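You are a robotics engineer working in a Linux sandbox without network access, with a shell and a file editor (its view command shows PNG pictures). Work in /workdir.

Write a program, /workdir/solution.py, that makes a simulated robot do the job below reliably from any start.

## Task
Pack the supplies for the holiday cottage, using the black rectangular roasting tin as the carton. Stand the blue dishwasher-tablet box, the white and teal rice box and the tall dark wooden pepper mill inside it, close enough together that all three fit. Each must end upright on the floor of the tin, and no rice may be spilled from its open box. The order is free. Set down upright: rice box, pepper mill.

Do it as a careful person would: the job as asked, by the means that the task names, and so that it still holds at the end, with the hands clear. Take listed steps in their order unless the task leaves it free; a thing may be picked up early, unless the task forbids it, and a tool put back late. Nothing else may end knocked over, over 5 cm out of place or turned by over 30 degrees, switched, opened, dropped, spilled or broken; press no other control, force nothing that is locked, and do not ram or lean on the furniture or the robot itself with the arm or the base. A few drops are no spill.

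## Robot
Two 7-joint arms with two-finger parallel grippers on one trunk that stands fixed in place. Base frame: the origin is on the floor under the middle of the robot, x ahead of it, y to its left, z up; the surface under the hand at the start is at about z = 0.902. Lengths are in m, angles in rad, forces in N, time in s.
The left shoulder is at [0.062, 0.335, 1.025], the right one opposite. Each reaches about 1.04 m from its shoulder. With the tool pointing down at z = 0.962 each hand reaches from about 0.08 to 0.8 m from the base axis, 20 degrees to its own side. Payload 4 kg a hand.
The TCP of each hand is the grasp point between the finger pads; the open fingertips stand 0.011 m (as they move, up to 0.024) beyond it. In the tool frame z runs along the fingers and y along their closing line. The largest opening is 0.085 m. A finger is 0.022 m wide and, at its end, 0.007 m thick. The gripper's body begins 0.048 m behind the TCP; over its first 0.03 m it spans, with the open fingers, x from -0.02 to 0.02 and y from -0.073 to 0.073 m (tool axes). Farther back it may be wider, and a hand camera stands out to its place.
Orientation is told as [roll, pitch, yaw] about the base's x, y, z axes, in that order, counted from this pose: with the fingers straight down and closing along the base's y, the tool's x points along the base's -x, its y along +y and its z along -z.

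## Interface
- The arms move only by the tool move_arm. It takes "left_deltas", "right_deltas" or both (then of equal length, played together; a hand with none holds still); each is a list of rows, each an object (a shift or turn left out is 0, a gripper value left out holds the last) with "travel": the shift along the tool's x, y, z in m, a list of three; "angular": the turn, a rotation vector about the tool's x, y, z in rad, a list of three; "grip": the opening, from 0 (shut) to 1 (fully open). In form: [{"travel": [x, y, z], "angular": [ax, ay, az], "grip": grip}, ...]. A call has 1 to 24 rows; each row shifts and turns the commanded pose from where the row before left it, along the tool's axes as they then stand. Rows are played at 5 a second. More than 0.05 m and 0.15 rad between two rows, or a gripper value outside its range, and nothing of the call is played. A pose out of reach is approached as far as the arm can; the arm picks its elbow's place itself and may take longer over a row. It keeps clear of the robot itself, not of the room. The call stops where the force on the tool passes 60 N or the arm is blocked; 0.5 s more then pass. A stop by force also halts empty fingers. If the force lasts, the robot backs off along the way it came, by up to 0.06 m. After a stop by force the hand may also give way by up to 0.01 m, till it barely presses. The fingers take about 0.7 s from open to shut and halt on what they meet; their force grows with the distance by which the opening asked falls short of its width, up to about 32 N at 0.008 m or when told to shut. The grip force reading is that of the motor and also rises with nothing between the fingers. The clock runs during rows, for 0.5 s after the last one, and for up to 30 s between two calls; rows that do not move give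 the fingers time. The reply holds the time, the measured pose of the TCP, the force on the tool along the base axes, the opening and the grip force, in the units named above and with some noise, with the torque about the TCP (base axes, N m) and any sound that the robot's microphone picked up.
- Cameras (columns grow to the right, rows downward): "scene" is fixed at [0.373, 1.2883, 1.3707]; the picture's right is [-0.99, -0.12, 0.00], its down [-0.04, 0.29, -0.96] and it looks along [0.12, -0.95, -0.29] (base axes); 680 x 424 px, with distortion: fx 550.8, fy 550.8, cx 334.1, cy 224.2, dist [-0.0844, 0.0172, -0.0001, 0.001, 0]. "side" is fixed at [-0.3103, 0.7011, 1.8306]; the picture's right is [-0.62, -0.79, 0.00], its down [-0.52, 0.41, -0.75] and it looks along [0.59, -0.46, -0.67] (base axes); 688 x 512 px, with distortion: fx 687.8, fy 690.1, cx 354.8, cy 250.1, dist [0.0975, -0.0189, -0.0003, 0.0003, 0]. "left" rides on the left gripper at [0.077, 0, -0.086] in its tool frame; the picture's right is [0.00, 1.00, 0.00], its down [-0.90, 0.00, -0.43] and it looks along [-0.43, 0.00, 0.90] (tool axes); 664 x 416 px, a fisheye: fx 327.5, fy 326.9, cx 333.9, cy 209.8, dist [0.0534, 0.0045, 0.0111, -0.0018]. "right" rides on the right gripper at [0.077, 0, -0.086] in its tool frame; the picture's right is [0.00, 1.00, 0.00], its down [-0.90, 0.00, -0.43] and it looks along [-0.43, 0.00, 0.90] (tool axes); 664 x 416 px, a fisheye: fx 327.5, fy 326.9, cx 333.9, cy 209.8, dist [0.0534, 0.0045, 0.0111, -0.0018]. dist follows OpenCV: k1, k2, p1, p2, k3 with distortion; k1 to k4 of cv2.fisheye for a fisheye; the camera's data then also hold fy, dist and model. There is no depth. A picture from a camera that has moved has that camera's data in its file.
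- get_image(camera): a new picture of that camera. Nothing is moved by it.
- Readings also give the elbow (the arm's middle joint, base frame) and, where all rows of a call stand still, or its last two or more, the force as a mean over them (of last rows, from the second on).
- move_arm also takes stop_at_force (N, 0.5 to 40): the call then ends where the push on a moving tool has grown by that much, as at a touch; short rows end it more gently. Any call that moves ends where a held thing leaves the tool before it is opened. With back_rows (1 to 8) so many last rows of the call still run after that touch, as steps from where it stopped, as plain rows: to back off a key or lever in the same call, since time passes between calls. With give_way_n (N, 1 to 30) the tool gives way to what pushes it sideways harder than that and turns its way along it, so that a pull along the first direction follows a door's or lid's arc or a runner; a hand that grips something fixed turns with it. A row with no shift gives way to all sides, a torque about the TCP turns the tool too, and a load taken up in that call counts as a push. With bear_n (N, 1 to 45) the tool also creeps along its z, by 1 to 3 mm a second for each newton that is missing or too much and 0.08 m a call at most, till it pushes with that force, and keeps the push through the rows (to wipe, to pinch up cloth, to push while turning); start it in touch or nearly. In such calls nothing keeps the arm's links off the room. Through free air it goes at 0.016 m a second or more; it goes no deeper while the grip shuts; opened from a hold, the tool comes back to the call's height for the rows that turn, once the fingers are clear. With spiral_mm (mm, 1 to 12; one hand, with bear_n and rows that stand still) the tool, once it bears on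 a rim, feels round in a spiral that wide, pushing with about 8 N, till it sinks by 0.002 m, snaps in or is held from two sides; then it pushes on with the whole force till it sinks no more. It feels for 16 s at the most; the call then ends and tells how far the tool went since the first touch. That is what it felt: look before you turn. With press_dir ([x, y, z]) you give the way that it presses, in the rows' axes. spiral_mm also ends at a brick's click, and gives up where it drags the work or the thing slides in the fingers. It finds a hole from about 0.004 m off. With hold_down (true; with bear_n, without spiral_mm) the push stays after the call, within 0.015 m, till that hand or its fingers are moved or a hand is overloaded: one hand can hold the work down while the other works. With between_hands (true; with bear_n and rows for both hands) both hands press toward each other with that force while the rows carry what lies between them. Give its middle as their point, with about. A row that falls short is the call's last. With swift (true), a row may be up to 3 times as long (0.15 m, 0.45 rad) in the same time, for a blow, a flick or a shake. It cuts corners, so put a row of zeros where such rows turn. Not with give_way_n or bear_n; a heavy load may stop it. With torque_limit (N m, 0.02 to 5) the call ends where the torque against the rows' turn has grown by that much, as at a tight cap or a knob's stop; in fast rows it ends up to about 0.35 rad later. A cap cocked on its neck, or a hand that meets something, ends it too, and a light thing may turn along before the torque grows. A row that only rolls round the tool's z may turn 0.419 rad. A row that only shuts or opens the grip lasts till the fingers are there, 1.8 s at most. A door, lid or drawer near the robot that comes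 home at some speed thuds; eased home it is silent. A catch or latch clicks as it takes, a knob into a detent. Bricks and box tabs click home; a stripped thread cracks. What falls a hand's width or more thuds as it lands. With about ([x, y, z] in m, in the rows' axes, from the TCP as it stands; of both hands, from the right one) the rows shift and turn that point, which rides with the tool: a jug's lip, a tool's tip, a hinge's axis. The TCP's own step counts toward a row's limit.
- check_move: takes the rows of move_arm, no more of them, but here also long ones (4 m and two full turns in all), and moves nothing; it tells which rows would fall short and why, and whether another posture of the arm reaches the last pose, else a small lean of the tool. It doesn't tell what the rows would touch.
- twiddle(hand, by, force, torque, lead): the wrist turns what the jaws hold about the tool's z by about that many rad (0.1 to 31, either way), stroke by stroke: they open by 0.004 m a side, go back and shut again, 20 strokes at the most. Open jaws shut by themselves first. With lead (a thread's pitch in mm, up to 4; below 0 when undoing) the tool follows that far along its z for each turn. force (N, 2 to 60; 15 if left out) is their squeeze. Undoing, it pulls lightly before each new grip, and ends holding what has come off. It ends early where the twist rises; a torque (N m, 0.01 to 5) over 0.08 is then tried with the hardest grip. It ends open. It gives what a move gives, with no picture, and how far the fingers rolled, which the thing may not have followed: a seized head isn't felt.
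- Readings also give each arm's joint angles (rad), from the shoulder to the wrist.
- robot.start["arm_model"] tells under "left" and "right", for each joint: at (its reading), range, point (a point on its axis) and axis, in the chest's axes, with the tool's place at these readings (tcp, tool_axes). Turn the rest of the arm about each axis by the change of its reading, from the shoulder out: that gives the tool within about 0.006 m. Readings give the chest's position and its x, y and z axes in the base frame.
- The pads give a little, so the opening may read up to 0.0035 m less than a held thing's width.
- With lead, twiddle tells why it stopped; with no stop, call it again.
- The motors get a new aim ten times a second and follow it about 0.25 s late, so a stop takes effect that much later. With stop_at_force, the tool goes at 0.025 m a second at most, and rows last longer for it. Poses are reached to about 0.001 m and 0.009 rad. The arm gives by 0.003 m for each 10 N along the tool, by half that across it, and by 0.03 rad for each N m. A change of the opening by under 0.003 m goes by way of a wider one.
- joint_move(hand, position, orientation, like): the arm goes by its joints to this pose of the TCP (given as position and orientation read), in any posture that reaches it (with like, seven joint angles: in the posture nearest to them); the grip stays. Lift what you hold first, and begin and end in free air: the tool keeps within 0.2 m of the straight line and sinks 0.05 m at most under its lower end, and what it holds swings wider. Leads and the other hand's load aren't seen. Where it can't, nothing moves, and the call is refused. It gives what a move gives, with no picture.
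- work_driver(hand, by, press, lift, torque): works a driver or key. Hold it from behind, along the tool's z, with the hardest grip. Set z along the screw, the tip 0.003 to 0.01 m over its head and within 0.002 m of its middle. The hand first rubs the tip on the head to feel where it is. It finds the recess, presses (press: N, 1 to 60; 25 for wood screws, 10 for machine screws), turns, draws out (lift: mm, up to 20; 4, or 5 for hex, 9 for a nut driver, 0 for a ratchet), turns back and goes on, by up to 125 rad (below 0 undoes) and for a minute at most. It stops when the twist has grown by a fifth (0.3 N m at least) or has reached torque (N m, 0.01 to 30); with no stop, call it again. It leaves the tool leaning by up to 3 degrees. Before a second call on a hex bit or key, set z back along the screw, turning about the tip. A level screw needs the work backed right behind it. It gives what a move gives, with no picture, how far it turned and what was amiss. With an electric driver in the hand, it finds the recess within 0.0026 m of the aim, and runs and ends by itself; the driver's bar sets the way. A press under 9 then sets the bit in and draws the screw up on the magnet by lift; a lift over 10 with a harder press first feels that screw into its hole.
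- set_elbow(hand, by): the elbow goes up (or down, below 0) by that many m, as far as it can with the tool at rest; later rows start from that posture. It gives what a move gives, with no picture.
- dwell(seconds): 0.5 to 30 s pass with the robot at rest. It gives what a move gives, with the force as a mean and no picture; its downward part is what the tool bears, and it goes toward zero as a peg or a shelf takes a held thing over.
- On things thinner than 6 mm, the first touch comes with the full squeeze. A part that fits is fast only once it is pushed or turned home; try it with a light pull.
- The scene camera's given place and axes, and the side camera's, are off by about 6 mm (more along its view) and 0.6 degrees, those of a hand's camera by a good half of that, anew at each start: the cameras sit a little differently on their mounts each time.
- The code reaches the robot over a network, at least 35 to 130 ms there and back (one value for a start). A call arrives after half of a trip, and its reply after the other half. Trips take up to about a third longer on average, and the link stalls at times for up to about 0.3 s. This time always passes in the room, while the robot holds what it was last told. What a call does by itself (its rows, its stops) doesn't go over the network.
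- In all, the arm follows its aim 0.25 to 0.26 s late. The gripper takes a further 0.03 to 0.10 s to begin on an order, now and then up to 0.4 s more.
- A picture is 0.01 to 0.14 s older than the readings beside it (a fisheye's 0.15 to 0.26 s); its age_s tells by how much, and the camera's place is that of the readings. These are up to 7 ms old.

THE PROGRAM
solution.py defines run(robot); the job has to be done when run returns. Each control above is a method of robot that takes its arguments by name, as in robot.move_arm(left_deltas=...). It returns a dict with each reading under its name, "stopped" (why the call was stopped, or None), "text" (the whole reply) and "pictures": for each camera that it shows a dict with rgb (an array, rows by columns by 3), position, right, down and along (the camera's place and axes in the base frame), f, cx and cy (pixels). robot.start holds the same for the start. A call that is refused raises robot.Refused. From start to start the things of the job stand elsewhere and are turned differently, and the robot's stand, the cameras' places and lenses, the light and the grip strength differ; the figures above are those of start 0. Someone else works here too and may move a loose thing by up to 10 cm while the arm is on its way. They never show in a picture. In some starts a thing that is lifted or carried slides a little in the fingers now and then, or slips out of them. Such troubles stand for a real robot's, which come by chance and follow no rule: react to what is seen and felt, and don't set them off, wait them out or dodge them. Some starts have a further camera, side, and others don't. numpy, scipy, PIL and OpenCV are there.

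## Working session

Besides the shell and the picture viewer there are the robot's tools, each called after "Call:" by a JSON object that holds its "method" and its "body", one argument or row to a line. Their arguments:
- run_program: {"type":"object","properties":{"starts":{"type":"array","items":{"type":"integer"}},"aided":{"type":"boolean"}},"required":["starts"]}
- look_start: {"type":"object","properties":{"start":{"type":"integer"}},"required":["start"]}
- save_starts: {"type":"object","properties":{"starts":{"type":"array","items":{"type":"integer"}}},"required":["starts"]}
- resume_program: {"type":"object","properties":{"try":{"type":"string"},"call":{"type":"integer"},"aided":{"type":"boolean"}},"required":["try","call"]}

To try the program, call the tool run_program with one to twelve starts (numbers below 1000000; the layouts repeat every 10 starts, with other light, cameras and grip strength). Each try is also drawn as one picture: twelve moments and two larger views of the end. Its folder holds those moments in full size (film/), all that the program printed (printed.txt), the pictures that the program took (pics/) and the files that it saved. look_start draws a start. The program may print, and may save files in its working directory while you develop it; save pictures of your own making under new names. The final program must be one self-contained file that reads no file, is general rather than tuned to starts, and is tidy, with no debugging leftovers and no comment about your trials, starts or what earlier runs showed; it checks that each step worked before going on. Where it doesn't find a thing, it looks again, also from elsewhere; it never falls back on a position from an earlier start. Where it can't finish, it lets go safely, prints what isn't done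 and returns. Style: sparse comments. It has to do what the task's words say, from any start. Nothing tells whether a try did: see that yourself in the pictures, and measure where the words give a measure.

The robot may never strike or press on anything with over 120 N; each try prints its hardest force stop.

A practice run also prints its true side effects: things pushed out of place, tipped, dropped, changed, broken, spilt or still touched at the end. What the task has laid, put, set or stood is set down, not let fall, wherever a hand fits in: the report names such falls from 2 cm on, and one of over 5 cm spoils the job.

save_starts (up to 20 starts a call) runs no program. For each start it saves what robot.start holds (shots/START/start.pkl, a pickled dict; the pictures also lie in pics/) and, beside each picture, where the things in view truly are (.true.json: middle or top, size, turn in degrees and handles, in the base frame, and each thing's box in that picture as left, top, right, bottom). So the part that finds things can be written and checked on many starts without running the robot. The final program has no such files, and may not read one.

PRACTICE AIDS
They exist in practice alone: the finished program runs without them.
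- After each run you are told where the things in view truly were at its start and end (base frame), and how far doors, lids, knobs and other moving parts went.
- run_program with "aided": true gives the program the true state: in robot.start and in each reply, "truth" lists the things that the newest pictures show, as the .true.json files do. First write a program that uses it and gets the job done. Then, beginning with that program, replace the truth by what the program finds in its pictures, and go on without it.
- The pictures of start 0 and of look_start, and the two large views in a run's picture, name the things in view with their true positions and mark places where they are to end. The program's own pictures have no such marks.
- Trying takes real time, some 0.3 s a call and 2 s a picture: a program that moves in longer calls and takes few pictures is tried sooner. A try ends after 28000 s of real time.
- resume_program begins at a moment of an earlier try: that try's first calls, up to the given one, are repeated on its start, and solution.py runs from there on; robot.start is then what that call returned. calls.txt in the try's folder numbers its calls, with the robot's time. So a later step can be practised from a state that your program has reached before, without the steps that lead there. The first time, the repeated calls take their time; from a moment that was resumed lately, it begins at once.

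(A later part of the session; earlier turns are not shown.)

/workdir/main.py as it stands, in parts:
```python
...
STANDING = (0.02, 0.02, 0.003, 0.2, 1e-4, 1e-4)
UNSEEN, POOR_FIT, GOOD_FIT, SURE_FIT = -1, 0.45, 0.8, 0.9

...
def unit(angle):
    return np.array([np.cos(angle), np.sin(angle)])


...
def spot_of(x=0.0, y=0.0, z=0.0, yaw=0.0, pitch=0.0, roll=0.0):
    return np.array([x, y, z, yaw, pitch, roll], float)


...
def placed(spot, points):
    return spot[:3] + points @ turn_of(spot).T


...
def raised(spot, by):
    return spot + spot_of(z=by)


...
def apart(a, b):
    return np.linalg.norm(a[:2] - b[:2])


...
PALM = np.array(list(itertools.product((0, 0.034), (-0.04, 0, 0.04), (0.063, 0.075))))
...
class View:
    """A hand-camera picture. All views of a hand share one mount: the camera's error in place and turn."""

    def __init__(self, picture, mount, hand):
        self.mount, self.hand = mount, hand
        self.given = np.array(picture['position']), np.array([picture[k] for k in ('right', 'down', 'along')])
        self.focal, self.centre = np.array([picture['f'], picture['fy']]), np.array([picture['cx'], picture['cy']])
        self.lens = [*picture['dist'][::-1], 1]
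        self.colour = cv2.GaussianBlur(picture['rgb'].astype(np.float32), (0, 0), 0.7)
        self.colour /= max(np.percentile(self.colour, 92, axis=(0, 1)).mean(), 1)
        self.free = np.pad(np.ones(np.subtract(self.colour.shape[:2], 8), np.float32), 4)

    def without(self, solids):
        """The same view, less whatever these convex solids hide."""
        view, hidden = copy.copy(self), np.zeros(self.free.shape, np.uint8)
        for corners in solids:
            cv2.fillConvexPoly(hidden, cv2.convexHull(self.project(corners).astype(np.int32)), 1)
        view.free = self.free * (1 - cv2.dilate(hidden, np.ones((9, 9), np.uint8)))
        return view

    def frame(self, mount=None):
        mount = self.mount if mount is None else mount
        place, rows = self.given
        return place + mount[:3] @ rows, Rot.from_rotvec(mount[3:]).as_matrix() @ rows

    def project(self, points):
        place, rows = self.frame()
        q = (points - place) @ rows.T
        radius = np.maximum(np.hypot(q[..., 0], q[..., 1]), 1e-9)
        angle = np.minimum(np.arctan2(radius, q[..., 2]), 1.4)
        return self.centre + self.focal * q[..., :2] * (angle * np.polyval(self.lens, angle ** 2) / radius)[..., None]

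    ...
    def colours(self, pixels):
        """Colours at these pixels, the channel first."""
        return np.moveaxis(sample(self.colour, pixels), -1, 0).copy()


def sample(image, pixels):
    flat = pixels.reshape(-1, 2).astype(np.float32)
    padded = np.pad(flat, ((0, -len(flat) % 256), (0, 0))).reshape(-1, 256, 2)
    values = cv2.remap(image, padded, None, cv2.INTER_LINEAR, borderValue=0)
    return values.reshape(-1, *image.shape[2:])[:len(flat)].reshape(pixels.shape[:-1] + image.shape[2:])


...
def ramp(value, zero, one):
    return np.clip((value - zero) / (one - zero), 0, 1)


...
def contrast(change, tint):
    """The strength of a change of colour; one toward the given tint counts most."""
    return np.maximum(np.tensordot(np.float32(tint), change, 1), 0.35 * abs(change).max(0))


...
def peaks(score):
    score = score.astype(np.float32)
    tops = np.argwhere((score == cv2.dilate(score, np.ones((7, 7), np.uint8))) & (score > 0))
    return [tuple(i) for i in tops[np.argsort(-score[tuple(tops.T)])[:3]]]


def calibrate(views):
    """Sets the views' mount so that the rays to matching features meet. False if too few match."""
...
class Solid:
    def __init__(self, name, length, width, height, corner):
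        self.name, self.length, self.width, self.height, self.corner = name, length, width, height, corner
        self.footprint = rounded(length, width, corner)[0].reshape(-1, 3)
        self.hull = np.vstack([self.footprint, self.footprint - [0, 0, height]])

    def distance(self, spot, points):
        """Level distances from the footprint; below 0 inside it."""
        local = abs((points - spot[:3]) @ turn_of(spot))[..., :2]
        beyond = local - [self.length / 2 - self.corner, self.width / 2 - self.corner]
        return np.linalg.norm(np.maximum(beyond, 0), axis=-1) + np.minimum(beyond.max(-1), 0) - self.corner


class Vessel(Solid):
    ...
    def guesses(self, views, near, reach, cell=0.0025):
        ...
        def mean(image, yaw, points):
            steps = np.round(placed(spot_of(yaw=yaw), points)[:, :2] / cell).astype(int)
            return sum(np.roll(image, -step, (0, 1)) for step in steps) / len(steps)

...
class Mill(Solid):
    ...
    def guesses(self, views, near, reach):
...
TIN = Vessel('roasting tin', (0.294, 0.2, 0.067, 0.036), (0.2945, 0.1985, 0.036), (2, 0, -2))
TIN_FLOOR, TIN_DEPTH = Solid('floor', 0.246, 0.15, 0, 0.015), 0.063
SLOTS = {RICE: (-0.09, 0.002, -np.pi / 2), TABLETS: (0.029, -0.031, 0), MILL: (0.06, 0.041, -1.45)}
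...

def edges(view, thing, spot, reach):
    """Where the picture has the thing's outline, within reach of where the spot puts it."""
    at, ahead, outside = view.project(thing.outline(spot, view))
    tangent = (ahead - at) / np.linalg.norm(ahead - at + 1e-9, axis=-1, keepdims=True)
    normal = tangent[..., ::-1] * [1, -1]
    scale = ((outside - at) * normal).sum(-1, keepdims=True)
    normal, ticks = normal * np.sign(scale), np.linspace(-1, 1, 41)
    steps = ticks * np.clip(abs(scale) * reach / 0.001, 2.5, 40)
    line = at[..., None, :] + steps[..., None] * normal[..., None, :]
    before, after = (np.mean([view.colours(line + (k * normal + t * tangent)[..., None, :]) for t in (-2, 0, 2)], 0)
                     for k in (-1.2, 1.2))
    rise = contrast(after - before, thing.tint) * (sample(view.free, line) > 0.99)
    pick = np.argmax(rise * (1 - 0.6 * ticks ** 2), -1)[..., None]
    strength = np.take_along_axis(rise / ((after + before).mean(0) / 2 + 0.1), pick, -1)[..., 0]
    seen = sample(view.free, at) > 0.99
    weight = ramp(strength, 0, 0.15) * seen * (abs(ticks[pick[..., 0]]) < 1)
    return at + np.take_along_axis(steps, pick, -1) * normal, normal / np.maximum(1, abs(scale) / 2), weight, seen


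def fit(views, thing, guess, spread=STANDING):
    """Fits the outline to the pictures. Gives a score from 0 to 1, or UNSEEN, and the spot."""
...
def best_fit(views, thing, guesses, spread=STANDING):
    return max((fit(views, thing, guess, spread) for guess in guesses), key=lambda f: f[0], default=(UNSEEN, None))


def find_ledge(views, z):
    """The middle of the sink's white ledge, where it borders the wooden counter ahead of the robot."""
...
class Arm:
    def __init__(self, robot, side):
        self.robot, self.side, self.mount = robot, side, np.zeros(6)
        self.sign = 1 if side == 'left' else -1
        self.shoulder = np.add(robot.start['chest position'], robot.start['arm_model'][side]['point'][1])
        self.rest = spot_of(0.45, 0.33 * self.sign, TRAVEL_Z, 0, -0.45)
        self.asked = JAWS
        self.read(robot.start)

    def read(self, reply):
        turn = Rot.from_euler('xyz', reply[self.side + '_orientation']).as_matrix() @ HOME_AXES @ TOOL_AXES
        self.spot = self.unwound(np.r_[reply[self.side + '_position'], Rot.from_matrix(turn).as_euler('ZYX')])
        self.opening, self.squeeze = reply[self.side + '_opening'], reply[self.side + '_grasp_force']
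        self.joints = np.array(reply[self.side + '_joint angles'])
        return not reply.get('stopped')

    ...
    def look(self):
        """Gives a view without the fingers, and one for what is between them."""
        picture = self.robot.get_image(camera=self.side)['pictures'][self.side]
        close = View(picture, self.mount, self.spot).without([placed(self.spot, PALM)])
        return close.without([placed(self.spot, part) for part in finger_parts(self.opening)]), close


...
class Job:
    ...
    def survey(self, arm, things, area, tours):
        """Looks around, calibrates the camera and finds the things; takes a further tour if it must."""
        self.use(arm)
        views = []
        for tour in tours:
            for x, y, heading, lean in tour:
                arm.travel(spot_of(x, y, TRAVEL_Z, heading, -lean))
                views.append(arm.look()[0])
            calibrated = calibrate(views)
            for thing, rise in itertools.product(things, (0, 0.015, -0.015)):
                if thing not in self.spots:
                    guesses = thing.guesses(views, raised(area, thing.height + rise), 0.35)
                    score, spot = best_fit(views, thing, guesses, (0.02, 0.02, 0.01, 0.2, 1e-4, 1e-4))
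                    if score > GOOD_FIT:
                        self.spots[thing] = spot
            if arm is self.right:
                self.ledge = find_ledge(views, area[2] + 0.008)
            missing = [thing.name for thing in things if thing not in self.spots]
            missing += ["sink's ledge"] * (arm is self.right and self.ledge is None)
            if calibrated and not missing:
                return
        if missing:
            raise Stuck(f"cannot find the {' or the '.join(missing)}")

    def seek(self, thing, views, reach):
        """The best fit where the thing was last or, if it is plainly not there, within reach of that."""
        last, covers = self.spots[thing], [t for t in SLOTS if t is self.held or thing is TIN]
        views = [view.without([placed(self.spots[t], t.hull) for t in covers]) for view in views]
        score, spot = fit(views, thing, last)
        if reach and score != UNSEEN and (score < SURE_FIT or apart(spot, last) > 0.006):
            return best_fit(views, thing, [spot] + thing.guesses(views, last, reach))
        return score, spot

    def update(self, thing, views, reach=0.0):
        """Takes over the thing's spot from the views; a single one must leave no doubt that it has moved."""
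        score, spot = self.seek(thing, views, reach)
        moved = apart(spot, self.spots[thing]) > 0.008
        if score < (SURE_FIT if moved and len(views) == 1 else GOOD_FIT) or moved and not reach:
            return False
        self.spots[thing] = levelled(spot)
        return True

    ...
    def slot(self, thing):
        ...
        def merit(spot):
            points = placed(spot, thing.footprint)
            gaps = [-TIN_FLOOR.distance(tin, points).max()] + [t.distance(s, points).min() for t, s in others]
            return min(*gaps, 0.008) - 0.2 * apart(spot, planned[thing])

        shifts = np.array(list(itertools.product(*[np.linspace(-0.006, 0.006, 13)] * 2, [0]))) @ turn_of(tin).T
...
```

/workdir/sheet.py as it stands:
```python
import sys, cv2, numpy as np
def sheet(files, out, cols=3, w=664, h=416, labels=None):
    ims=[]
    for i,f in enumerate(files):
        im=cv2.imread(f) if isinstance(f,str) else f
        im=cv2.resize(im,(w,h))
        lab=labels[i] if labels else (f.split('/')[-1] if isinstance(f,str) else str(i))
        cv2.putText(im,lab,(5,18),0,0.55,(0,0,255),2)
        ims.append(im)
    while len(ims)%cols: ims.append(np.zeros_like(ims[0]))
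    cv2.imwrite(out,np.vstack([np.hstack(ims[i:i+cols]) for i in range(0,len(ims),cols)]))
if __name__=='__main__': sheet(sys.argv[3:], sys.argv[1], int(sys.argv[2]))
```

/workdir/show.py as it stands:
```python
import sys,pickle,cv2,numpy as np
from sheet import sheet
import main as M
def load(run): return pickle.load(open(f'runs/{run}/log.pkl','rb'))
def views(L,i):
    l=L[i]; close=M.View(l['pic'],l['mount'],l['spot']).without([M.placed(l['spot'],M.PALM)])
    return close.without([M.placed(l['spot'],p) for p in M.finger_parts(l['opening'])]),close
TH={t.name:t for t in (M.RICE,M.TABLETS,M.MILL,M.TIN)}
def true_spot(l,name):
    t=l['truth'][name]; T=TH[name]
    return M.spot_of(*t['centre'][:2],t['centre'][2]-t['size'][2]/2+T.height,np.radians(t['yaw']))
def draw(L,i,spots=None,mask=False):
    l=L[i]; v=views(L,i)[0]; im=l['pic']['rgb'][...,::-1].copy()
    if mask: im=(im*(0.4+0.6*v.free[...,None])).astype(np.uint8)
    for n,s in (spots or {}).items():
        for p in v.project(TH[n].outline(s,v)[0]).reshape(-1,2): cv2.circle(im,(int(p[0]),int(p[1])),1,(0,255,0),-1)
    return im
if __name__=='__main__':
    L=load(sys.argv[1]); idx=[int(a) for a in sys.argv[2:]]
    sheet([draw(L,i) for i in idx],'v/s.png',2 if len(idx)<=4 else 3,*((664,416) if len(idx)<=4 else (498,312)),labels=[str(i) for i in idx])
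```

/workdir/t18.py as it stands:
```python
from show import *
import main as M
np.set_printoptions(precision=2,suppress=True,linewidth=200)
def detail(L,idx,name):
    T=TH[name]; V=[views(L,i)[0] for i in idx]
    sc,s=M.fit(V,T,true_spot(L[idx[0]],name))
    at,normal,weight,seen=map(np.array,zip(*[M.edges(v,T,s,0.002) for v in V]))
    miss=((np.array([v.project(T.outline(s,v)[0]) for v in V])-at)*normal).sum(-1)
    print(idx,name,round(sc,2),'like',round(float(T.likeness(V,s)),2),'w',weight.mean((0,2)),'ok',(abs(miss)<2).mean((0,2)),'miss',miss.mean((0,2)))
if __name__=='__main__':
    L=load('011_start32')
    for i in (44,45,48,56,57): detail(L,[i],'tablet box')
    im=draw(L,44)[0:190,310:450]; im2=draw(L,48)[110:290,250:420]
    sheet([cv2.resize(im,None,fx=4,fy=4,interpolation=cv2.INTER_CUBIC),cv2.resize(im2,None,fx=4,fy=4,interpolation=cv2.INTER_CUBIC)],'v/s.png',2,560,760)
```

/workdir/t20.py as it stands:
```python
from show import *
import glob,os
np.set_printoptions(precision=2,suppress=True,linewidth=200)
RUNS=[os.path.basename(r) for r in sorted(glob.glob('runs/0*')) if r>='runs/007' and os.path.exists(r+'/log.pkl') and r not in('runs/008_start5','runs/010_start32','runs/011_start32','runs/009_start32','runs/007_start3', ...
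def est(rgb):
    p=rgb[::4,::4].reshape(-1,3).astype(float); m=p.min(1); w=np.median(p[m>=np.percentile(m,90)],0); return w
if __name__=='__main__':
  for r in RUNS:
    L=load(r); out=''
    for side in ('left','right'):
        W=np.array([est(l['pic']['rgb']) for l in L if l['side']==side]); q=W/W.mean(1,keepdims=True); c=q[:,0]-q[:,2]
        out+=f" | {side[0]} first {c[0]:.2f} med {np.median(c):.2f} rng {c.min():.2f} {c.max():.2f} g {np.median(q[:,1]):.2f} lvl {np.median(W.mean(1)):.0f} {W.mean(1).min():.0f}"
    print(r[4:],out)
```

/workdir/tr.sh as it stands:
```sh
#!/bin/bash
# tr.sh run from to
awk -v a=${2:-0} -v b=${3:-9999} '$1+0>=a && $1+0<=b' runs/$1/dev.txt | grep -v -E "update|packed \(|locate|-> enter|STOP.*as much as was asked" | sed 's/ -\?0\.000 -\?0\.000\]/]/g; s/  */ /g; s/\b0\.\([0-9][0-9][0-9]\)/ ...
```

```bash
cd /workdir; python - <<'E'
s=open('main.py').read()
def rep(a,b):
    global s
    assert s.count(a)==1,(s.count(a),a)
    s=s.replace(a,b)
rep("def __init__(self, picture, mount, hand):","def __init__(self, picture, mount, hand, cast):")
rep("cv2.GaussianBlur(picture['rgb'].astype(np.float32), (0, 0), 0.7)","cv2.GaussianBlur(np.float32(picture['rgb'] / cast), (0, 0), 0.7)")
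rep('''def sample(image, pixels):''','''def colour_cast(rgb):
    """The colour of the whitest things in the picture."""
    least = rgb.min(-1)
    colour = np.median(rgb[least >= np.percentile(least, 90)], 0) + 1
    return colour / colour.mean()


def sample(image, pixels):''')
rep("self.robot, self.side, self.mount = robot, side, np.zeros(6)","self.robot, self.side, self.mount, self.casts = robot, side, np.zeros(6), []")
rep("""        close = View(picture, self.mount, self.spot).without([placed(self.spot, PALM)])
""","""        self.casts.append(colour_cast(picture['rgb']))
        close = View(picture, self.mount, self.spot, np.median(self.casts, 0)).without([placed(self.spot, PALM)])
""")
open('main.py','w').write(s)
t=open('show.py').read()
t=t.replace("def load(run): return pickle.load(open(f'runs/{run}/log.pkl','rb'))","""def load(run):
    L=pickle.load(open(f'runs/{run}/log.pkl','rb')); C={'left':[],'right':[]}
    for l in L: C[l['side']].append(M.colour_cast(l['pic']['rgb'][::3,::3])); l['cast']=np.median(C[l['side']],0)
    return L""").replace("M.View(l['pic'],l['mount'],l['spot'])","M.View(l['pic'],l['mount'],l['spot'],l['cast'])")
open('show.py','w').write(t)
E
cat > t21.py <<'E'
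from t20 import *
import main as M, pickle
S={n:[] for n in list(TH)+['wood','sink']}
for r in RUNS:
    L=load(r)
    for i,l in enumerate(L):
        if l['held'] or l['spot'][2]<1.1: continue
        v=views(L,i)[0]
        for n,T in TH.items():
            if n not in l['truth'] or T is M.MILL or (n=='roasting tin' and i>20): continue
            s=true_spot(l,n)
            if np.linalg.norm(s[:2]-v.frame()[0][:2])>0.25: continue
            px=v.project(M.placed(s,T.inner.reshape(-1,3))); ok=M.sample(v.free,px)>0.99
            if ok.sum()<30: continue
            c=v.colours(px)[:,ok]; S[n].append((r,i,np.percentile(c[0]-c[2],[10,50,80]),np.percentile(c.mean(0),[50,80]),np.percentile((c[0]-c[2])/(c[0]+c[2]+.01),[10,50,80])))
    l=L[0]; v=views(L,0)[0]; t=true_spot(l,'roasting tin')
    P=np.array([[t[0]+a,t[1]+b,.904] for a in np.linspace(-.16,-.06,8) for b in np.linspace(.13,.22,8)]); px=v.project(P); c=v.colours(px)[:,M.sample(v.free,px)>.99]
    S['wood'].append((r,0,np.percentile(c[0]-c[2],[10,50,80]),np.percentile(c.mean(0),[50,80]),np.percentile((c[0]-c[2])/(c[0]+c[2]+.01),[10,50,80])))
for n,a in S.items():
    if not a: continue
    print(n,len(a))
    for k,nm in ((2,'warm'),(3,'mean'),(4,'rel')):
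        x=np.array([e[k] for e in a]); print('   ',nm,'min',x.min(0),'med',np.median(x,0),'p98',np.percentile(x,98,axis=0),'max',x.max(0))
E
time python t21.py
```

```text
Traceback (most recent call last):
  File "/workdir/t21.py", line 18, in <module>
    S['wood'].append((r,0,np.percentile(c[0]-c[2],[10,50,80]),np.percentile(c.mean(0),[50,80]),np.percentile((c[0]-c[2])/(c[0]+c[2]+.01),[10,50,80])))
                          ~~~~~~~~~~~~~^^^^^^^^^^^^^^^^^^^^^^
IndexError: index -1 is out of bounds for axis 0 with size 0

real	0m21.977s
user	0m20.183s
sys	0m1.449s
```

```bash
cd /workdir; sed -i "s/for a in np.linspace(-.16,-.06,8) for b in np.linspace(.13,.22,8)/for a in np.linspace(-.05,.05,8) for b in np.linspace(.11,.13,8)/" t21.py; time python t21.py 2>&1 | tail -20
```

```text
rice box 466
    warm min [0.01 0.05 0.06] med [0.05 0.07 0.08] p98 [0.08 0.1  0.11] max [0.1  0.11 0.13]
    mean min [0.12 0.15] med [0.18 0.23] p98 [0.38 0.48] max [0.45 0.53]
    rel min [0.02 0.09 0.09] med [0.13 0.19 0.23] p98 [0.2  0.29 0.33] max [0.25 0.39 0.41]
tablet box 443
    warm min [-0.1  -0.01  0.03] med [0.03 0.07 0.09] p98 [0.07 0.1  0.12] max [0.09 0.11 0.13]
    mean min [0.16 0.21] med [0.24 0.42] p98 [0.37 0.54] max [0.44 0.72]
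    rel min [-0.12 -0.01  0.05] med [0.08 0.14 0.19] p98 [0.16 0.22 0.27] max [0.19 0.24 0.3 ]
roasting tin 96
    warm min [-0.04 -0.01 -0.01] med [-0.02 -0.    0.01] p98 [-0.    0.02  0.02] max [0.01 0.02 0.03]
    mean min [0.39 0.44] med [0.43 0.5 ] p98 [0.47 0.59] max [0.48 0.59]
    rel min [-0.03 -0.02 -0.01] med [-0.02 -0.    0.01] p98 [-0.    0.02  0.03] max [0.01 0.03 0.04]
wood 24
    warm min [-0.01  0.    0.01] med [-0.    0.02  0.14] p98 [0.01 0.1  0.21] max [0.01 0.12 0.22]
    mean min [0.29 0.36] med [0.39 0.42] p98 [0.41 0.46] max [0.41 0.47]
    rel min [-0.02  0.    0.02] med [-0.01  0.03  0.18] p98 [0.01 0.13 0.29] max [0.02 0.14 0.3 ]
real	0m22.322s
user	0m20.489s
sys	0m1.366s
```

```bash
cd /workdir; cat > t22.py <<'E'
from t20 import *
import main as M, pickle, sys
from multiprocessing import Pool
def job(r):
    L=load(r); out=[]
    for i,l in enumerate(L):
        if l['held'] or l['spot'][2]<1.26 or len(l['spots'])<4: continue
        v=views(L,i)[0]
        for n,T in TH.items():
            if n not in l['truth'] or T is M.TIN: continue
            s=true_spot(l,n)
            if np.linalg.norm(s[:2]-v.frame()[0][:2])>(0.3 if T is M.MILL else 0.13) or T is M.MILL and abs(s[1]-v.frame()[0][1])>.1: continue
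            sc,sp=M.fit([v],T,s)
            F=[M.fit([v],T,g) for g in T.guesses([v],s,0.14)]
            false=max([f[0] for f in F if M.apart(f[1],s)>0.015],default=0); found=max([f[0] for f in F if M.apart(f[1],s)<0.008],default=0)
            intin=M.TIN.distance(true_spot(l,'roasting tin'),s[:3])<0
            out.append((r,i,n,bool(intin),sc,found,false))
    return out
if __name__=='__main__':
    cv2.setNumThreads(1)
    with Pool(2) as p: R=sum(p.map(job,RUNS[7:]),[])
    pickle.dump(R,open('v/t22.pkl','wb'))
    for n in TH:
        for it in (False,True):
            a=np.array([e[4:] for e in R if e[2]==n and e[3]==it and e[4]>-1])
            if len(a): print(n,'in tin' if it else 'out',len(a),'true',np.percentile(a[:,0],[0,5,25,50]),'found',np.percentile(a[:,1],[0,5,25,50]),'false',np.percentile(a[:,2],[50,90,100]))
E
nproc; time OMP_NUM_THREADS=1 python t22.py
```

```text
2
rice box out 57 true [0.97 1.   1.   1.  ] found [0.97 1.   1.   1.  ] false [0.61 0.87 0.98]
rice box in tin 147 true [0.83 0.94 1.   1.  ] found [0.   0.   0.84 1.  ] false [0.75 0.89 0.96]
tablet box out 75 true [0.91 0.96 1.   1.  ] found [0.91 0.96 1.   1.  ] false [0.61 0.73 0.8 ]
tablet box in tin 101 true [0.59 0.62 0.78 0.86] found [0.   0.   0.   0.76] false [0.75 0.86 0.9 ]
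pepper mill out 16 true [0.99 0.99 1.   1.  ] found [0.99 0.99 1.   1.  ] false [0.73 0.79 0.8 ]
pepper mill in tin 54 true [0.85 0.85 0.92 0.99] found [0.85 0.85 0.92 0.99] false [0.69 0.79 0.82]
real	1m55.649s
user	3m22.359s
sys	0m4.847s
```

```bash
cd /workdir; python - <<'E'
from t20 import *
import main as M, pickle
R=pickle.load(open('v/t22.pkl','rb'))
bad=sorted([e for e in R if e[6]>0.84],key=lambda e:-e[6])
print(len(bad)); ims=[]; seen=set()
for e in bad:
    if (e[0],e[2],e[3]) in seen: continue
    seen.add((e[0],e[2],e[3]))
    L=load(e[0]); i=e[1]; v=views(L,i)[0]; T=TH[e[2]]; s=true_spot(L[i],e[2])
    f=max([f for f in [M.fit([v],T,g) for g in T.guesses([v],s,0.14)] if M.apart(f[1],s)>0.015],key=lambda f:f[0])
    print(e[:4],round(e[4],2),round(f[0],2),(f[1]-s)[:4])
    c=v.project(f[1][:3]).astype(int); im=draw(L,i,{e[2]:f[1]}); x=np.clip(c[0]-130,0,404); y=np.clip(c[1]-130,0,156); ims.append(im[y:y+260,x:x+260])
    if len(ims)==12: break
sheet(ims,'v/s.png',4,300,300)
E
```

```text
50
('012_start3', 11, 'rice box', False) 1.0 0.98 [ 0.09  0.03 -0.   -0.34]
('015_start76', 70, 'rice box', True) 1.0 0.96 [ 0.1  -0.02 -0.   -1.57]
('012_start32', 55, 'rice box', True) 1.0 0.96 [ 0.1  -0.02  0.01 -1.56]
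('015_start73', 11, 'rice box', False) 1.0 0.96 [ 0.09  0.04  0.   -0.36]
('015_start71', 49, 'rice box', True) 0.99 0.95 [ 0.1  -0.03  0.   -1.57]
('015_start78', 57, 'rice box', True) 1.0 0.94 [ 0.1  -0.02  0.01 -1.57]
('014_start117', 46, 'rice box', True) 0.94 0.94 [ 0.11 -0.    0.   -1.56]
('012_start7', 56, 'rice box', True) 0.99 0.94 [ 0.11 -0.    0.   -1.56]
('015_start73', 57, 'rice box', True) 1.0 0.94 [ 0.1  -0.02  0.01 -1.56]
('015_start79', 59, 'rice box', True) 1.0 0.93 [ 0.1  -0.02  0.01 -1.57]
('015_start72', 53, 'rice box', True) 1.0 0.93 [ 0.1  -0.02  0.01 -1.56]
('012_start65', 55, 'rice box', True) 1.0 0.93 [ 0.1  -0.03  0.01 -1.56]
```

View /workdir/v/s.png

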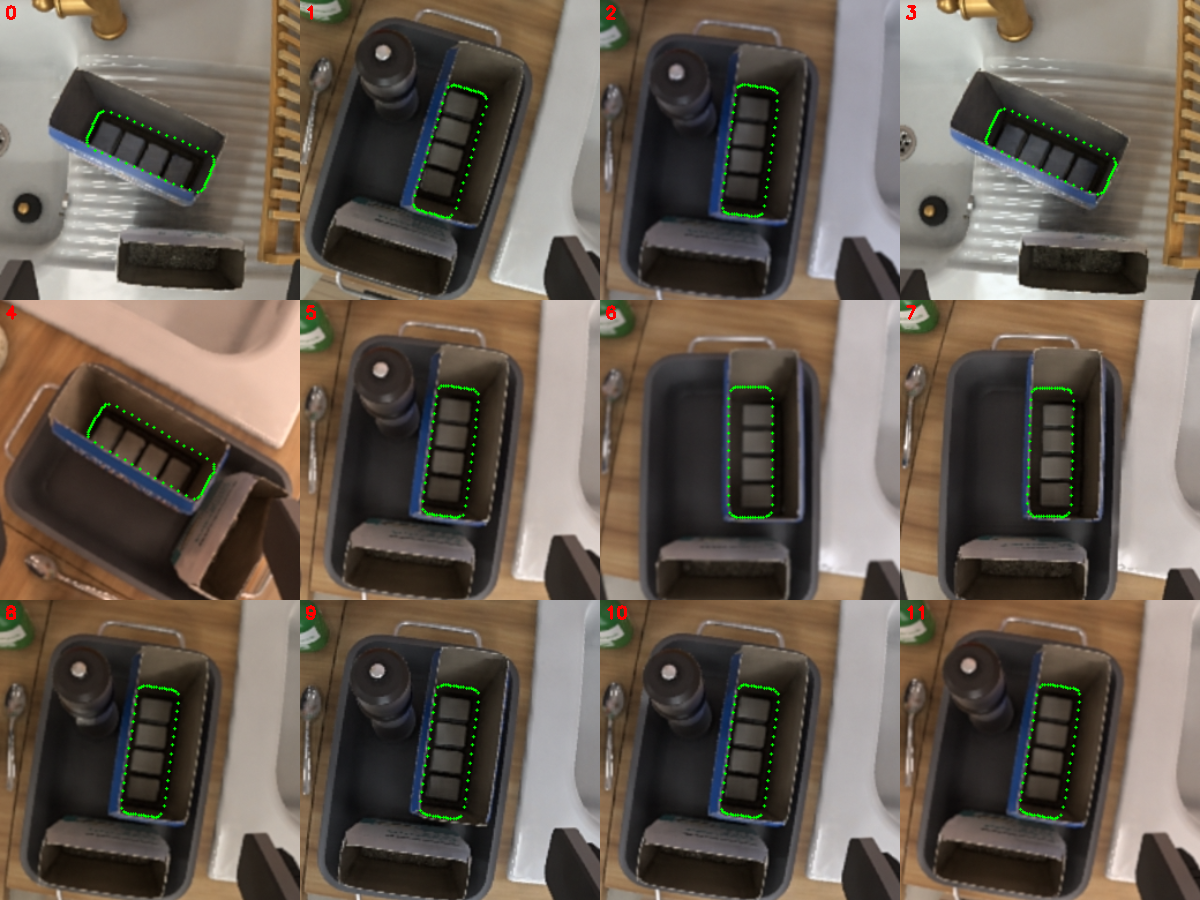

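```bash
cd /workdir; python - <<'E'
s=open('main.py').read()
def rep(a,b):
    global s
    assert s.count(a)==1,(s.count(a),a)
    s=s.replace(a,b)
rep("""    return np.maximum(np.tensordot(np.float32(tint), change, 1), 0.35 * abs(change).max(0))
""","""    other = np.maximum(0.35 * abs(change).max(0), 0.6 * abs(change[0] - change[2]))
    return np.maximum(np.tensordot(np.float32(tint), change, 1), other)
""")
open('main.py','w').write(s)
E
time OMP_NUM_THREADS=1 python t22.py; for f in runs/0{07,09,12,14,15}*/dev.txt; do awk -v f=$f '/-> pick True/{h=1} /^ *[0-9.]+ +release|GONE/{h=0} /TRUTH/{ if(!h) print f,$0}' $f; done | sed 's/  */ /g' | cut -c1-120 | head -20
```

```text
rice box out 57 true [0.97 1.   1.   1.  ] found [0.97 1.   1.   1.  ] false [0.6  0.87 0.98]
rice box in tin 147 true [0.83 0.94 1.   1.  ] found [0.   0.   0.85 1.  ] false [0.74 0.89 0.96]
tablet box out 75 true [0.94 0.97 1.   1.  ] found [0.94 0.97 1.   1.  ] false [0.61 0.76 0.91]
tablet box in tin 101 true [0.64 0.65 0.82 0.87] found [0.   0.64 0.8  0.86] false [0.78 0.87 0.9 ]
pepper mill out 16 true [0.99 0.99 1.   1.  ] found [0.99 0.99 1.   1.  ] false [0.73 0.8  0.8 ]
pepper mill in tin 54 true [0.88 0.91 0.96 0.99] found [0.88 0.91 0.96 0.99] false [0.68 0.8  0.84]
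runs/009_start3/dev.txt 354.2 TRUTH pepper mill [0.63, 0.383, 1.048] -146.0 5
runs/009_start3/dev.txt 357.0 TRUTH pepper mill [0.629, 0.39, 1.046] -147.0 0
runs/009_start3/dev.txt 419.0 TRUTH pepper mill [0.562, 0.418, 0.986] 139.0 0
runs/009_start32/dev.txt 361.1 TRUTH pepper mill [0.725, 0.449, 0.942] -40.0 83
runs/009_start32/dev.txt 362.2 TRUTH pepper mill [0.732, 0.419, 0.93] 118.0 91
runs/009_start7/dev.txt 431.1 TRUTH pepper mill [0.584, 0.444, 1.049] -140.0 5
runs/009_start7/dev.txt 433.1 TRUTH pepper mill [0.565, 0.449, 1.046] -139.0 12
runs/015_start76/dev.txt 124.0 TRUTH rice box [0.359, -0.279, 0.998] -90.0 3
runs/015_start76/dev.txt 459.4 TRUTH pepper mill [0.491, 0.49, 0.985] -173.0 0
real	1m30.149s
user	2m42.483s
sys	0m2.871s
```

```bash
cd /workdir; ./tr.sh 015_start76 96 165 | grep -v -E "box_grasp|route|let_go|swing" | sed 's/ J.*//' | cut -c1-135; python - <<'E'
from t18 import *
import pickle
R=pickle.load(open('v/t22.pkl','rb'))
bad=sorted([e for e in R if e[2]=='tablet box' and e[4]>-1],key=lambda e:e[4])[:16]
ims=[];seen=set()
for e in bad:
    if e[0] in seen: continue
    seen.add(e[0]); L=load(e[0]); print(e[0],end=' '); detail(L,[e[1]],e[2]); s=true_spot(L[e[1]],e[2]); v=views(L,e[1])[0]
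    c=v.project(s[:3]).astype(int); im=draw(L,e[1]); x=np.clip(c[0]-110,0,444); y=np.clip(c[1]-110,0,196); ims.append(im[y:y+220,x:x+220])
sheet(ims[:4],'v/s.png',4,330,330)
E
```

```text
 98.4 go right [.441 -.275 1.270 -1.571 -.071 .059] off m0.4 F[0.2, -0.9, 0.1] o0.0852 g0.1
 106.8 go right [.441 -.275 1.110 -1.571 -.080 .000] 5 off m5.1 F[0.9, -0.1, -1.2] o0.0626 g0.0
 106.8 look #12
 106.8 fit rice box 1.00 [.441 -.276 1.076 -1.573] ERR u-1.1 v1.3 z-1.5 a-0.1 tilt1
 108.7 go right [.441 -.276 1.100 -1.573 -.080 .000] off m5.5 F[-0.8, 0.1, 0.2] o0.0626 g0.1
 112.1 go right [.441 -.276 1.064 -1.573 -.080 .000] 3 off m5.6 F[-0.3, 0.0, -0.2] o0.0616 g0.0
 114.0 grip .0425 -> o0.0471 g21.3 F[0.2, -0.7, 1.7]
 114.0 look #13
 114.0 fit rice box 1.00 [.442 -.275 1.076 -1.573 .006 .005] ERR u-0.8 v1.5 z-0.8 a-0.2 tilt1
 114.0 -> pick True
 116.6 TRUTH rice box [0.44, -.276, 1.015] -90.0 1
 116.6 go right [.441 -.276 1.090 -1.573 -.085 .000] off m5.5 F[0.4, 0.5, -2.2] o0.0471 g21.5
 116.6 look #14
 116.6 fit rice box 1.00 [.442 -.275 1.102 -1.573 .006 .002] ERR u-0.9 v2.2 z-0.4 a-0.1 tilt1 [1.0, 1.0, 1.0, 1.0]
 116.6 carry slide [.118 .000 -.093 .000]
 116.6 has_moved (tablet box, view) 
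 116.6 fit tablet box -1.00 [.530 -.243 1.081 1.429] ERR u0.7 v0.8 z-0.9 a-0.1 tilt1
 116.6 -> has_moved False
 119.8 TRUTH rice box [.355, -.279, .999] -90.0 6
 119.8 go right [.347 -.276 1.090 -1.571 -.085 .000] off m5.2 F[1.1, -0.4, -0.5] o0.0443 g6.9
 121.2 grip .0393 -> o0.0434 g19.2 F[0.9, 0.9, 0.6]
 121.2 look #15
 121.2 fit rice box 0.97 [.347 -.279 1.084 -1.566 .016 -.001] ERR u-0.0 v-7.8 z-2.1 a0.3 tilt6 [0.97, 0.97, 0.94, 0.94]
 121.2 carry slide [-3.545 .000 18.536 .000]
 121.2 lower ([.347 -.280 1.081 -1.568]) 
 122.6 STOP stopped in row 3 (right hand): the force on the tool changed by as muc []
 122.6 go right [.347 -.277 1.064 -1.568 -.085 .000] 3 off [.037 -.207 26.958 .424 1 -5] m5.2 F[1.4, -1.1, -0.4] o0.0434 g18.8
 122.6 -> lower .002
 122.6 release () 
 124.0 TRUTH rice box [.359, -.279, .998] -90.0 3
 124.0 grip .0580 -> o0.0576 g0.0 F[0.5, -0.1, -0.2]
 126.9 go right [.347 -.277 1.165 -1.568 -.084 -.005] off m3.5 F[-0.4, 0.7, 0.3] o0.0576 g0.1
 128.9 go right [.348 -.276 1.270 -1.568 -.076 .034] off m0.4 F[0.2, -0.4, 0.9] o0.0576 g0.2
 133.1 go right [.307 -.288 1.270 .189 -.445 .000] off m4.6 F[-0.4, -0.8, -0.5] o0.0853 g0.1
 133.1 look #16
 133.1 fit rice box 0.30 [.348 -.278 1.082 -1.582] ERR u-0.8 v-15.2 z-1.6 a-0.7 tilt0
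 133.1 fit rice box 1.00 [.364 -.278 1.083 -1.565] ERR u-0.7 v1.1 z-1.2 a0.3 tilt0 [0.34, 1.0, 0.45, 0.48]
 135.7 go right [.406 -.268 1.270 .190 -.445 .000] off m5.5 F[-0.4, 0.2, 0.2] o0.0853 g0.1
 135.7 look #17
 135.7 fit rice box 1.00 [.364 -.278 1.082 -1.565] ERR u-0.9 v1.1 z-1.6 a0.3 tilt0
 135.7 fit tablet box 1.00 [.530 -.242 1.078 1.439] ERR u0.2 v0.6 z-3.3 a0.4 tilt1
 135.7 to_ledge (rice box) 
 135.7 pick (rice box, [.364 -.278 1.082 1.576], [.000 .000 -.032 .000 -.200 .000], .062) 
 139.5 go right [.364 -.278 1.270 1.576 -.200 .000] off m0.5 F[-0.1, 0.3, -0.2] o0.0853 g0.0
 145.2 go right [.364 -.278 1.270 1.576 -.200 .000] off m0.5 F[1.2, -0.9, 0.2] o0.0853 g0.0
 153.6 go right [.364 -.278 1.117 1.576 -.200 .000] 5 off m5.4 F[-1.0, 0.3, -0.3] o0.0623 g0.1
 153.6 look #18
 153.6 fit rice box 1.00 [.363 -.279 1.083 1.576] ERR u-0.2 v0.1 z-0.6 a0.3 tilt0
 155.6 go right [.363 -.279 1.107 1.576 -.200 .000] off m5.7 F[0.1, 0.7, 0.4] o0.0623 g0.0
 159.8 go right [.363 -.279 1.051 1.576 -.200 .000] 3 off m6.5 F[0.1, -0.2, 0.0] o0.0623 g0.1
 161.2 grip .0425 -> o0.0467 g23.3 F[0.6, 0.6, 0.0]
 161.2 look #19
 161.2 fit rice box 1.00 [.363 -.279 1.083 1.575 .007 -.002] ERR u0.2 v0.2 z-1.0 a0.2 tilt0
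 161.2 -> pick True
 163.5 TRUTH rice box [.363, -.279, 1.014] -90.0 0
 163.5 go right [.363 -.278 1.070 1.576 -.197 -.000] off m6.5 F[0.6, 0.4, -2.0] o0.0467 g23.0
 163.5 look #20
 163.5 fit rice box 1.00 [.363 -.279 1.100 1.574 -.002 .000] ERR u0.1 v-0.0 z-1.4 a0.2 tilt0 [1.0, 1.0, 1.0, 1.0]
 163.5 carry slide [-.370 .000 .560 .000]
 163.5 has_moved (tablet box, view) 
 163.5 fit tablet box -1.00 [.533 -.247 1.078 1.439] ERR u4.4 v5.0 z-3.0 a0.5 tilt1
 163.5 -> has_moved False
012_start7 [72] tablet box 0.64 like 1.0 w [1.   1.   0.77 0.96] ok [1.   1.   0.87 1.  ] miss [-0.32  0.31  0.47  0.35]
014_start117 [46] tablet box 0.66 like 1.0 w [1.   0.99 0.61 0.97] ok [1. 1. 1. 1.] miss [-0.17  0.48  0.43  0.37]
015_start78 [48] tablet box 0.71 like 1.0 w [0.62 0.97 1.   0.98] ok [0.93 1.   1.   1.  ] miss [-0.5   0.27 -0.24  0.27]
015_start72 [54] tablet box 0.76 like 1.0 w [0.83 0.95 1.   0.97] ok [0.67 1.   1.   1.  ] miss [-0.65  0.17 -0.16  0.28]
012_start32 [46] tablet box 0.78 like 1.0 w [0.52 0.96 1.   0.98] ok [1. 1. 1. 1.] miss [-0.23  0.26 -0.15  0.33]
```

View /workdir/v/s.png

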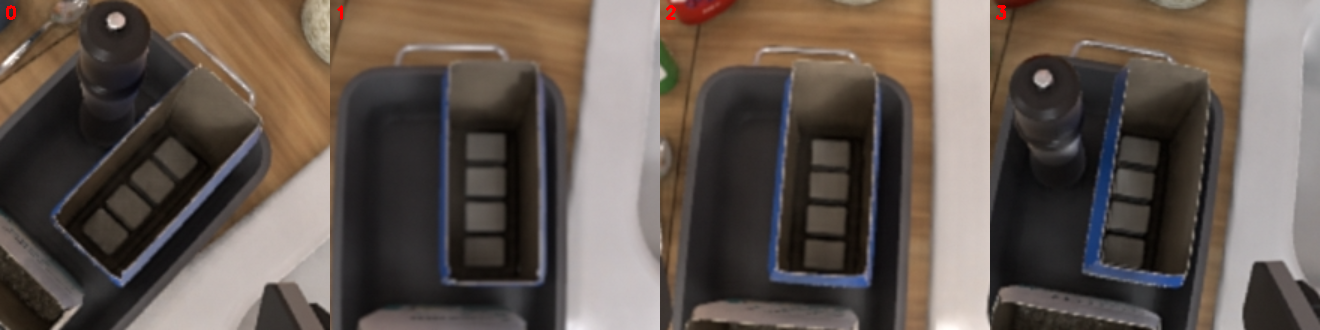

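```bash
cd /workdir; python - <<'E'
s=open('main.py').read()
def rep(a,b):
    global s
    assert s.count(a)==1,(s.count(a),a)
    s=s.replace(a,b)
rep("""    pick = np.argmax(rise * (1 - 0.6 * ticks ** 2), -1)[..., None]
""","""    rise *= (rise >= np.roll(rise, 1, -1)) & (rise >= np.roll(rise, -1, -1)) & (abs(ticks) < 1)
    pick = np.argmax(rise * (1 - 0.6 * ticks ** 2), -1)[..., None]
""")
rep("""    weight = ramp(strength, 0, 0.15) * seen * (abs(ticks[pick[..., 0]]) < 1)
""","""    weight = ramp(strength, 0, 0.15) * seen
""")
rep('''def edges(view''','''def gap(a, spot_a, b, spot_b):
    """The room between two footprints; below 0 where they overlap."""
    return min(a.distance(spot_a, placed(spot_b, b.footprint)).min(),
               b.distance(spot_b, placed(spot_a, a.footprint)).min())


def edges(view''')
a=s.index("    def seek(self"); b=s.index("    def update(self")
s=s[:a]+'''    def seek(self, thing, views, reach):
        """The fit where the thing was last or a plainly better one, within reach and on no other thing."""
        last, covers = self.spots[thing], [t for t in SLOTS if t is self.held or thing is TIN]
        views = [view.without([placed(self.spots[t], t.hull) for t in covers]) for view in views]
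        score, spot = fit(views, thing, last)
        stayed = apart(spot, last) < 0.006
        if not reach or score == UNSEEN or stayed and score > SURE_FIT:
            return score, spot
        others = [(t, fit(views, t, self.spots[t])) for t in SLOTS if t is not thing and t not in covers]
        others = [(t, place) for t, (match, place) in others if match > 0.7 and apart(place, self.spots[t]) < 0.006]
        guesses = (guess for guess in thing.guesses(views, last, reach)
                   if all(gap(thing, guess, *other) > -0.012 for other in others))
        found = best_fit(views, thing, itertools.islice(guesses, 4))
        return found if found[0] > score + 0.1 * stayed else (score, spot)

'''+s[b:]
rep("np.argsort(-score[tuple(tops.T)])[:3]]]","np.argsort(-score[tuple(tops.T)])[:12]]]")
rep("guesses = thing.guesses(views, raised(area, thing.height + rise), 0.35)","guesses = thing.guesses(views, raised(area, thing.height + rise), 0.35)[:4]")
rep("""            points = placed(spot, thing.footprint)
            gaps = [-TIN_FLOOR.distance(tin, points).max()] + [t.distance(s, points).min() for t, s in others]
            return min(*gaps, 0.008) - 0.2 * apart(spot, planned[thing])
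""","""            wall = -TIN_FLOOR.distance(tin, placed(spot, thing.footprint)).max()
            return min(0.008, wall, *[gap(thing, spot, *other) for other in others]) - 0.2 * apart(spot, planned[thing])
""")
open('main.py','w').write(s)
E
cat > t23.py <<'E'
from t20 import *
from t14 import R as Rb
import main as M, pickle, sys, zlib
from multiprocessing import Pool
def job(r):
    L=load(r); out=[]; rng=np.random.default_rng(zlib.crc32(r.encode()))
    for i,l in enumerate(L):
        if l['held'] or l['spot'][2]<1.26 or len(l['spots'])<4: continue
        v=views(L,i)[0]
        for n,T in TH.items():
            s=true_spot(l,n); cam=v.frame()[0]
            if np.linalg.norm(s[:2]-cam[:2])>(0.3 if T is M.MILL else 0.13) or T is M.MILL and abs(s[1]-cam[1])>.1: continue
            intin=bool(M.TIN.distance(true_spot(l,'roasting tin'),s[:3])<0) if T is not M.TIN else sum(M.TIN.distance(s,true_spot(l,k)[:3])<0 for k in TH)>1
            res=[]
            for k in range(2):
                j=M.Job(Rb); j.spots={TH[m]:x.copy() for m,x in l['spots'].items()}
                if k: j.spots[T]=s+M.spot_of(*(rng.uniform(.012,.1)*M.unit(rng.uniform(0,7))),0,rng.uniform(-.3,.3)*(T is not M.MILL)*rng.integers(2))
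                sc,sp=j.seek(T,[v],0.14); res+=[sc,M.apart(sp,s),M.apart(sp,j.spots[T])]
            out.append((r,i,n,bool(intin),*res))
    return out
def report(R):
    for n in TH:
        for it in (False,True):
            a=np.array([e[4:] for e in R if e[2]==n and e[3]==it and e[4]>-1])
            if not len(a): continue
            good=a[:,1]<.008; g2=a[:,4]<.008; st=a[:,5]<.008
            print(n[:6],'in ' if it else 'out',len(a),'SAME right',np.percentile(a[good,0],[0,5,25]),'wrong',np.sort(a[~good,0])[-4:],'| MOVED right',g2.sum(),np.percentile(a[g2,3],[0,10,50]),'wrong-stay',np.sort(a[~g2&st,3])[-3:],'wrong-move',np.sort(a[~g2&~st,3])[-3:])
if __name__=='__main__':
    cv2.setNumThreads(1)
    with Pool(2) as p: R=sum(p.map(job,RUNS[7:],1),[])
    pickle.dump(R,open('v/t23.pkl','wb')); report(R)
E
time OMP_NUM_THREADS=1 python t23.py
```

```text
rice b out 57 SAME right [0.973 1.    1.   ] wrong [] | MOVED right 57 [0.973 1.    1.   ] wrong-stay [] wrong-move []
rice b in  147 SAME right [0.906 0.966 1.   ] wrong [] | MOVED right 116 [0.663 0.897 1.   ] wrong-stay [-1. -1. -1.] wrong-move [0.824 0.824 0.882]
tablet out 75 SAME right [0.946 0.96  0.971] wrong [] | MOVED right 75 [0.92  0.968 1.   ] wrong-stay [] wrong-move []
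tablet in  101 SAME right [0.7   0.783 0.838] wrong [0.798] | MOVED right 97 [0.672 0.805 0.881] wrong-stay [] wrong-move [0.797 0.804 0.837]
pepper out 16 SAME right [0.99  0.991 1.   ] wrong [] | MOVED right 16 [0.99  0.993 1.   ] wrong-stay [] wrong-move []
pepper in  54 SAME right [0.829 0.888 0.945] wrong [] | MOVED right 54 [0.829 0.9   0.977] wrong-stay [] wrong-move []
roasti out 19 SAME right [0.948 0.966 0.999] wrong [] | MOVED right 19 [0.948 0.969 1.   ] wrong-stay [] wrong-move []
roasti in  108 SAME right [0.924 0.955 0.996] wrong [] | MOVED right 105 [0.932 0.966 1.   ] wrong-stay [-1. -1. -1.] wrong-move []
real	3m24.197s
user	6m33.212s
sys	0m5.074s
```

```bash
cd /workdir; python - <<'E'
s=open('main.py').read()
def rep(a,b):
    global s
    assert s.count(a)==1,(s.count(a),a)
    s=s.replace(a,b)
rep("UNSEEN, POOR_FIT, GOOD_FIT, SURE_FIT = -1, 0.45, 0.8, 0.9","UNSEEN, POOR_FIT, FAIR_FIT, GOOD_FIT, SURE_FIT = -1, 0.45, 0.7, 0.8, 0.9")
rep("if match > 0.7 and","if match > FAIR_FIT and")
rep("""        if score < (SURE_FIT if moved and len(views) == 1 else GOOD_FIT) or moved and not reach:
""","""        needed = FAIR_FIT if not moved else GOOD_FIT if len(views) > 1 else SURE_FIT
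        if score < needed or moved and not reach:
""")
open('main.py','w').write(s)
E
cat > t24.py <<'E'
# offline survey on logged views, optionally degraded
from t20 import *
from t14 import R as Rb
import main as M, sys, zlib
from multiprocessing import Pool
MODE=sys.argv[1] if len(sys.argv)>1 else ''
def degrade(rgb,rng):
    x=rgb.astype(np.float32)
    if 'b' in MODE: x=cv2.GaussianBlur(x,(0,0),1.2)
    if 'd' in MODE: x=x*0.55
    if 'h' in MODE: x=x*1.4
    if 'w' in MODE: x=x*[1.15,1,.8]
    if 'c' in MODE: x=x*[.82,1,1.15]
    if 'n' in MODE: x=x+rng.normal(0,6,x.shape)
    return np.clip(x,0,255).astype(np.uint8)
def job(r):
    L=pickle.load(open(f'runs/{r}/log.pkl','rb')); rng=np.random.default_rng(0); out=r[4:]; worst=1
    for side,idx,things,area in (('left',range(5),[M.TIN,M.MILL],M.spot_of(.62,.42,.902)),('right',range(5,11),[M.RICE,M.TABLETS],M.spot_of(.58,-.25,.903))):
        mount=np.zeros(6); C=[]; V=[]
        for i in idx:
            l=L[i]; l['pic']['rgb']=degrade(l['pic']['rgb'],rng); C.append(M.colour_cast(l['pic']['rgb'])); l['cast']=np.median(C,0); l['mount']=mount; V.append(views(L,i)[0])
        ok=M.calibrate(V); out+=f' |{"" if ok else " NOCAL"}'
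        for T in things:
            F=[M.fit(V,T,g,(0.02,0.02,0.01,0.2,1e-4,1e-4)) for g in T.guesses(V,M.raised(area,T.height),0.35)[:4]]
            sc,sp=max(F,key=lambda f:f[0]); t=true_spot(L[10],T.name)
            out+=f' {T.name[:4]} {sc:.2f}/{max([f[0] for f in F if M.apart(f[1],t)>.015],default=0):.2f} e{M.apart(sp,t)*1e3:.0f} z{(sp[2]-t[2])*1e3:.0f}'
    led=M.find_ledge(V,.911); out+=f' ledge {None if led is None else round((led[0]-true_spot(L[10],"pepper mill")[0]+.427)*1e3)}'
    return out
if __name__=='__main__':
    cv2.setNumThreads(1)
    with Pool(2) as p:
        for o in p.imap(job,RUNS[-int(sys.argv[2]):] if len(sys.argv)>2 else RUNS[7:]): print(o)
E
time OMP_NUM_THREADS=1 python t24.py -
```

```text
start21 | roas 1.00/0.42 e2 z0 pepp 0.98/0.39 e1 z1 | rice 0.97/0.45 e3 z-1 tabl 0.94/0.34 e1 z-1 ledge 2
start44 | roas 0.98/0.40 e2 z1 pepp 1.00/0.33 e0 z2 | rice 0.98/0.56 e2 z-0 tabl 0.94/0.44 e3 z0 ledge 2
start56 | roas 0.98/0.47 e2 z-0 pepp 1.00/0.42 e1 z1 | rice 0.95/0.55 e3 z-1 tabl 0.95/0.49 e1 z-1 ledge 0
start3 | roas 1.00/0.46 e1 z-0 pepp 1.00/0.32 e1 z1 | rice 0.98/0.54 e2 z-2 tabl 0.96/0.50 e1 z-2 ledge 2
start32 | roas 1.00/0.43 e1 z-1 pepp 0.99/0.32 e1 z0 | rice 0.94/0.55 e1 z-1 tabl 0.94/0.30 e2 z-2 ledge 2
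start65 | roas 0.96/0.40 e2 z-1 pepp 1.00/0.52 e1 z1 | rice 0.97/0.51 e1 z-2 tabl 0.89/0.51 e3 z-1 ledge 2
start7 | roas 0.97/0.43 e0 z-1 pepp 1.00/0.31 e1 z0 | rice 0.98/0.50 e2 z-1 tabl 0.90/0.53 e2 z0 ledge 0
start117 | roas 0.96/0.41 e1 z-2 pepp 1.00/0.29 e1 z-2 | rice 0.99/0.54 e2 z0 tabl 0.93/0.51 e4 z1 ledge 2
start70 | roas 0.96/0.41 e0 z-1 pepp 1.00/0.48 e1 z1 | rice 1.00/0.56 e1 z-1 tabl 0.96/0.36 e3 z-0 ledge 2
start71 | roas 1.00/0.44 e2 z-1 pepp 0.96/0.40 e2 z-0 | rice 0.98/0.47 e2 z1 tabl 0.96/0.55 e1 z1 ledge 2
start72 | roas 1.00/0.47 e1 z-1 pepp 1.00/0.32 e1 z0 | rice 0.96/0.56 e2 z0 tabl 0.96/0.37 e1 z-0 ledge 2
start73 | roas 1.00/0.45 e1 z-0 pepp 1.00/0.30 e2 z2 | rice 0.97/0.55 e3 z-1 tabl 0.96/0.50 e1 z-1 ledge 2
start74 | roas 0.97/0.41 e1 z-0 pepp 1.00/0.40 e0 z0 | rice 0.99/0.57 e3 z-1 tabl 0.95/0.43 e4 z0 ledge 0
start76 | roas 0.98/0.41 e2 z-2 pepp 1.00/0.41 e2 z-1 | rice 1.00/0.54 e2 z-1 tabl 0.97/0.50 e1 z-1 ledge 2
start77 | roas 0.98/0.44 e0 z0 pepp 1.00/0.36 e1 z1 | rice 0.99/0.54 e2 z-2 tabl 0.95/0.51 e2 z-1 ledge 0
start78 | roas 0.99/0.44 e0 z-1 pepp 1.00/0.31 e1 z1 | rice 0.96/0.53 e2 z-1 tabl 0.95/0.50 e2 z1 ledge 0
start79 | roas 1.00/0.45 e1 z-1 pepp 1.00/0.38 e1 z-0 | rice 0.98/0.50 e2 z-2 tabl 0.97/0.46 e3 z-1 ledge 2
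real	2m49.816s
user	5m12.140s
sys	0m6.573s
```

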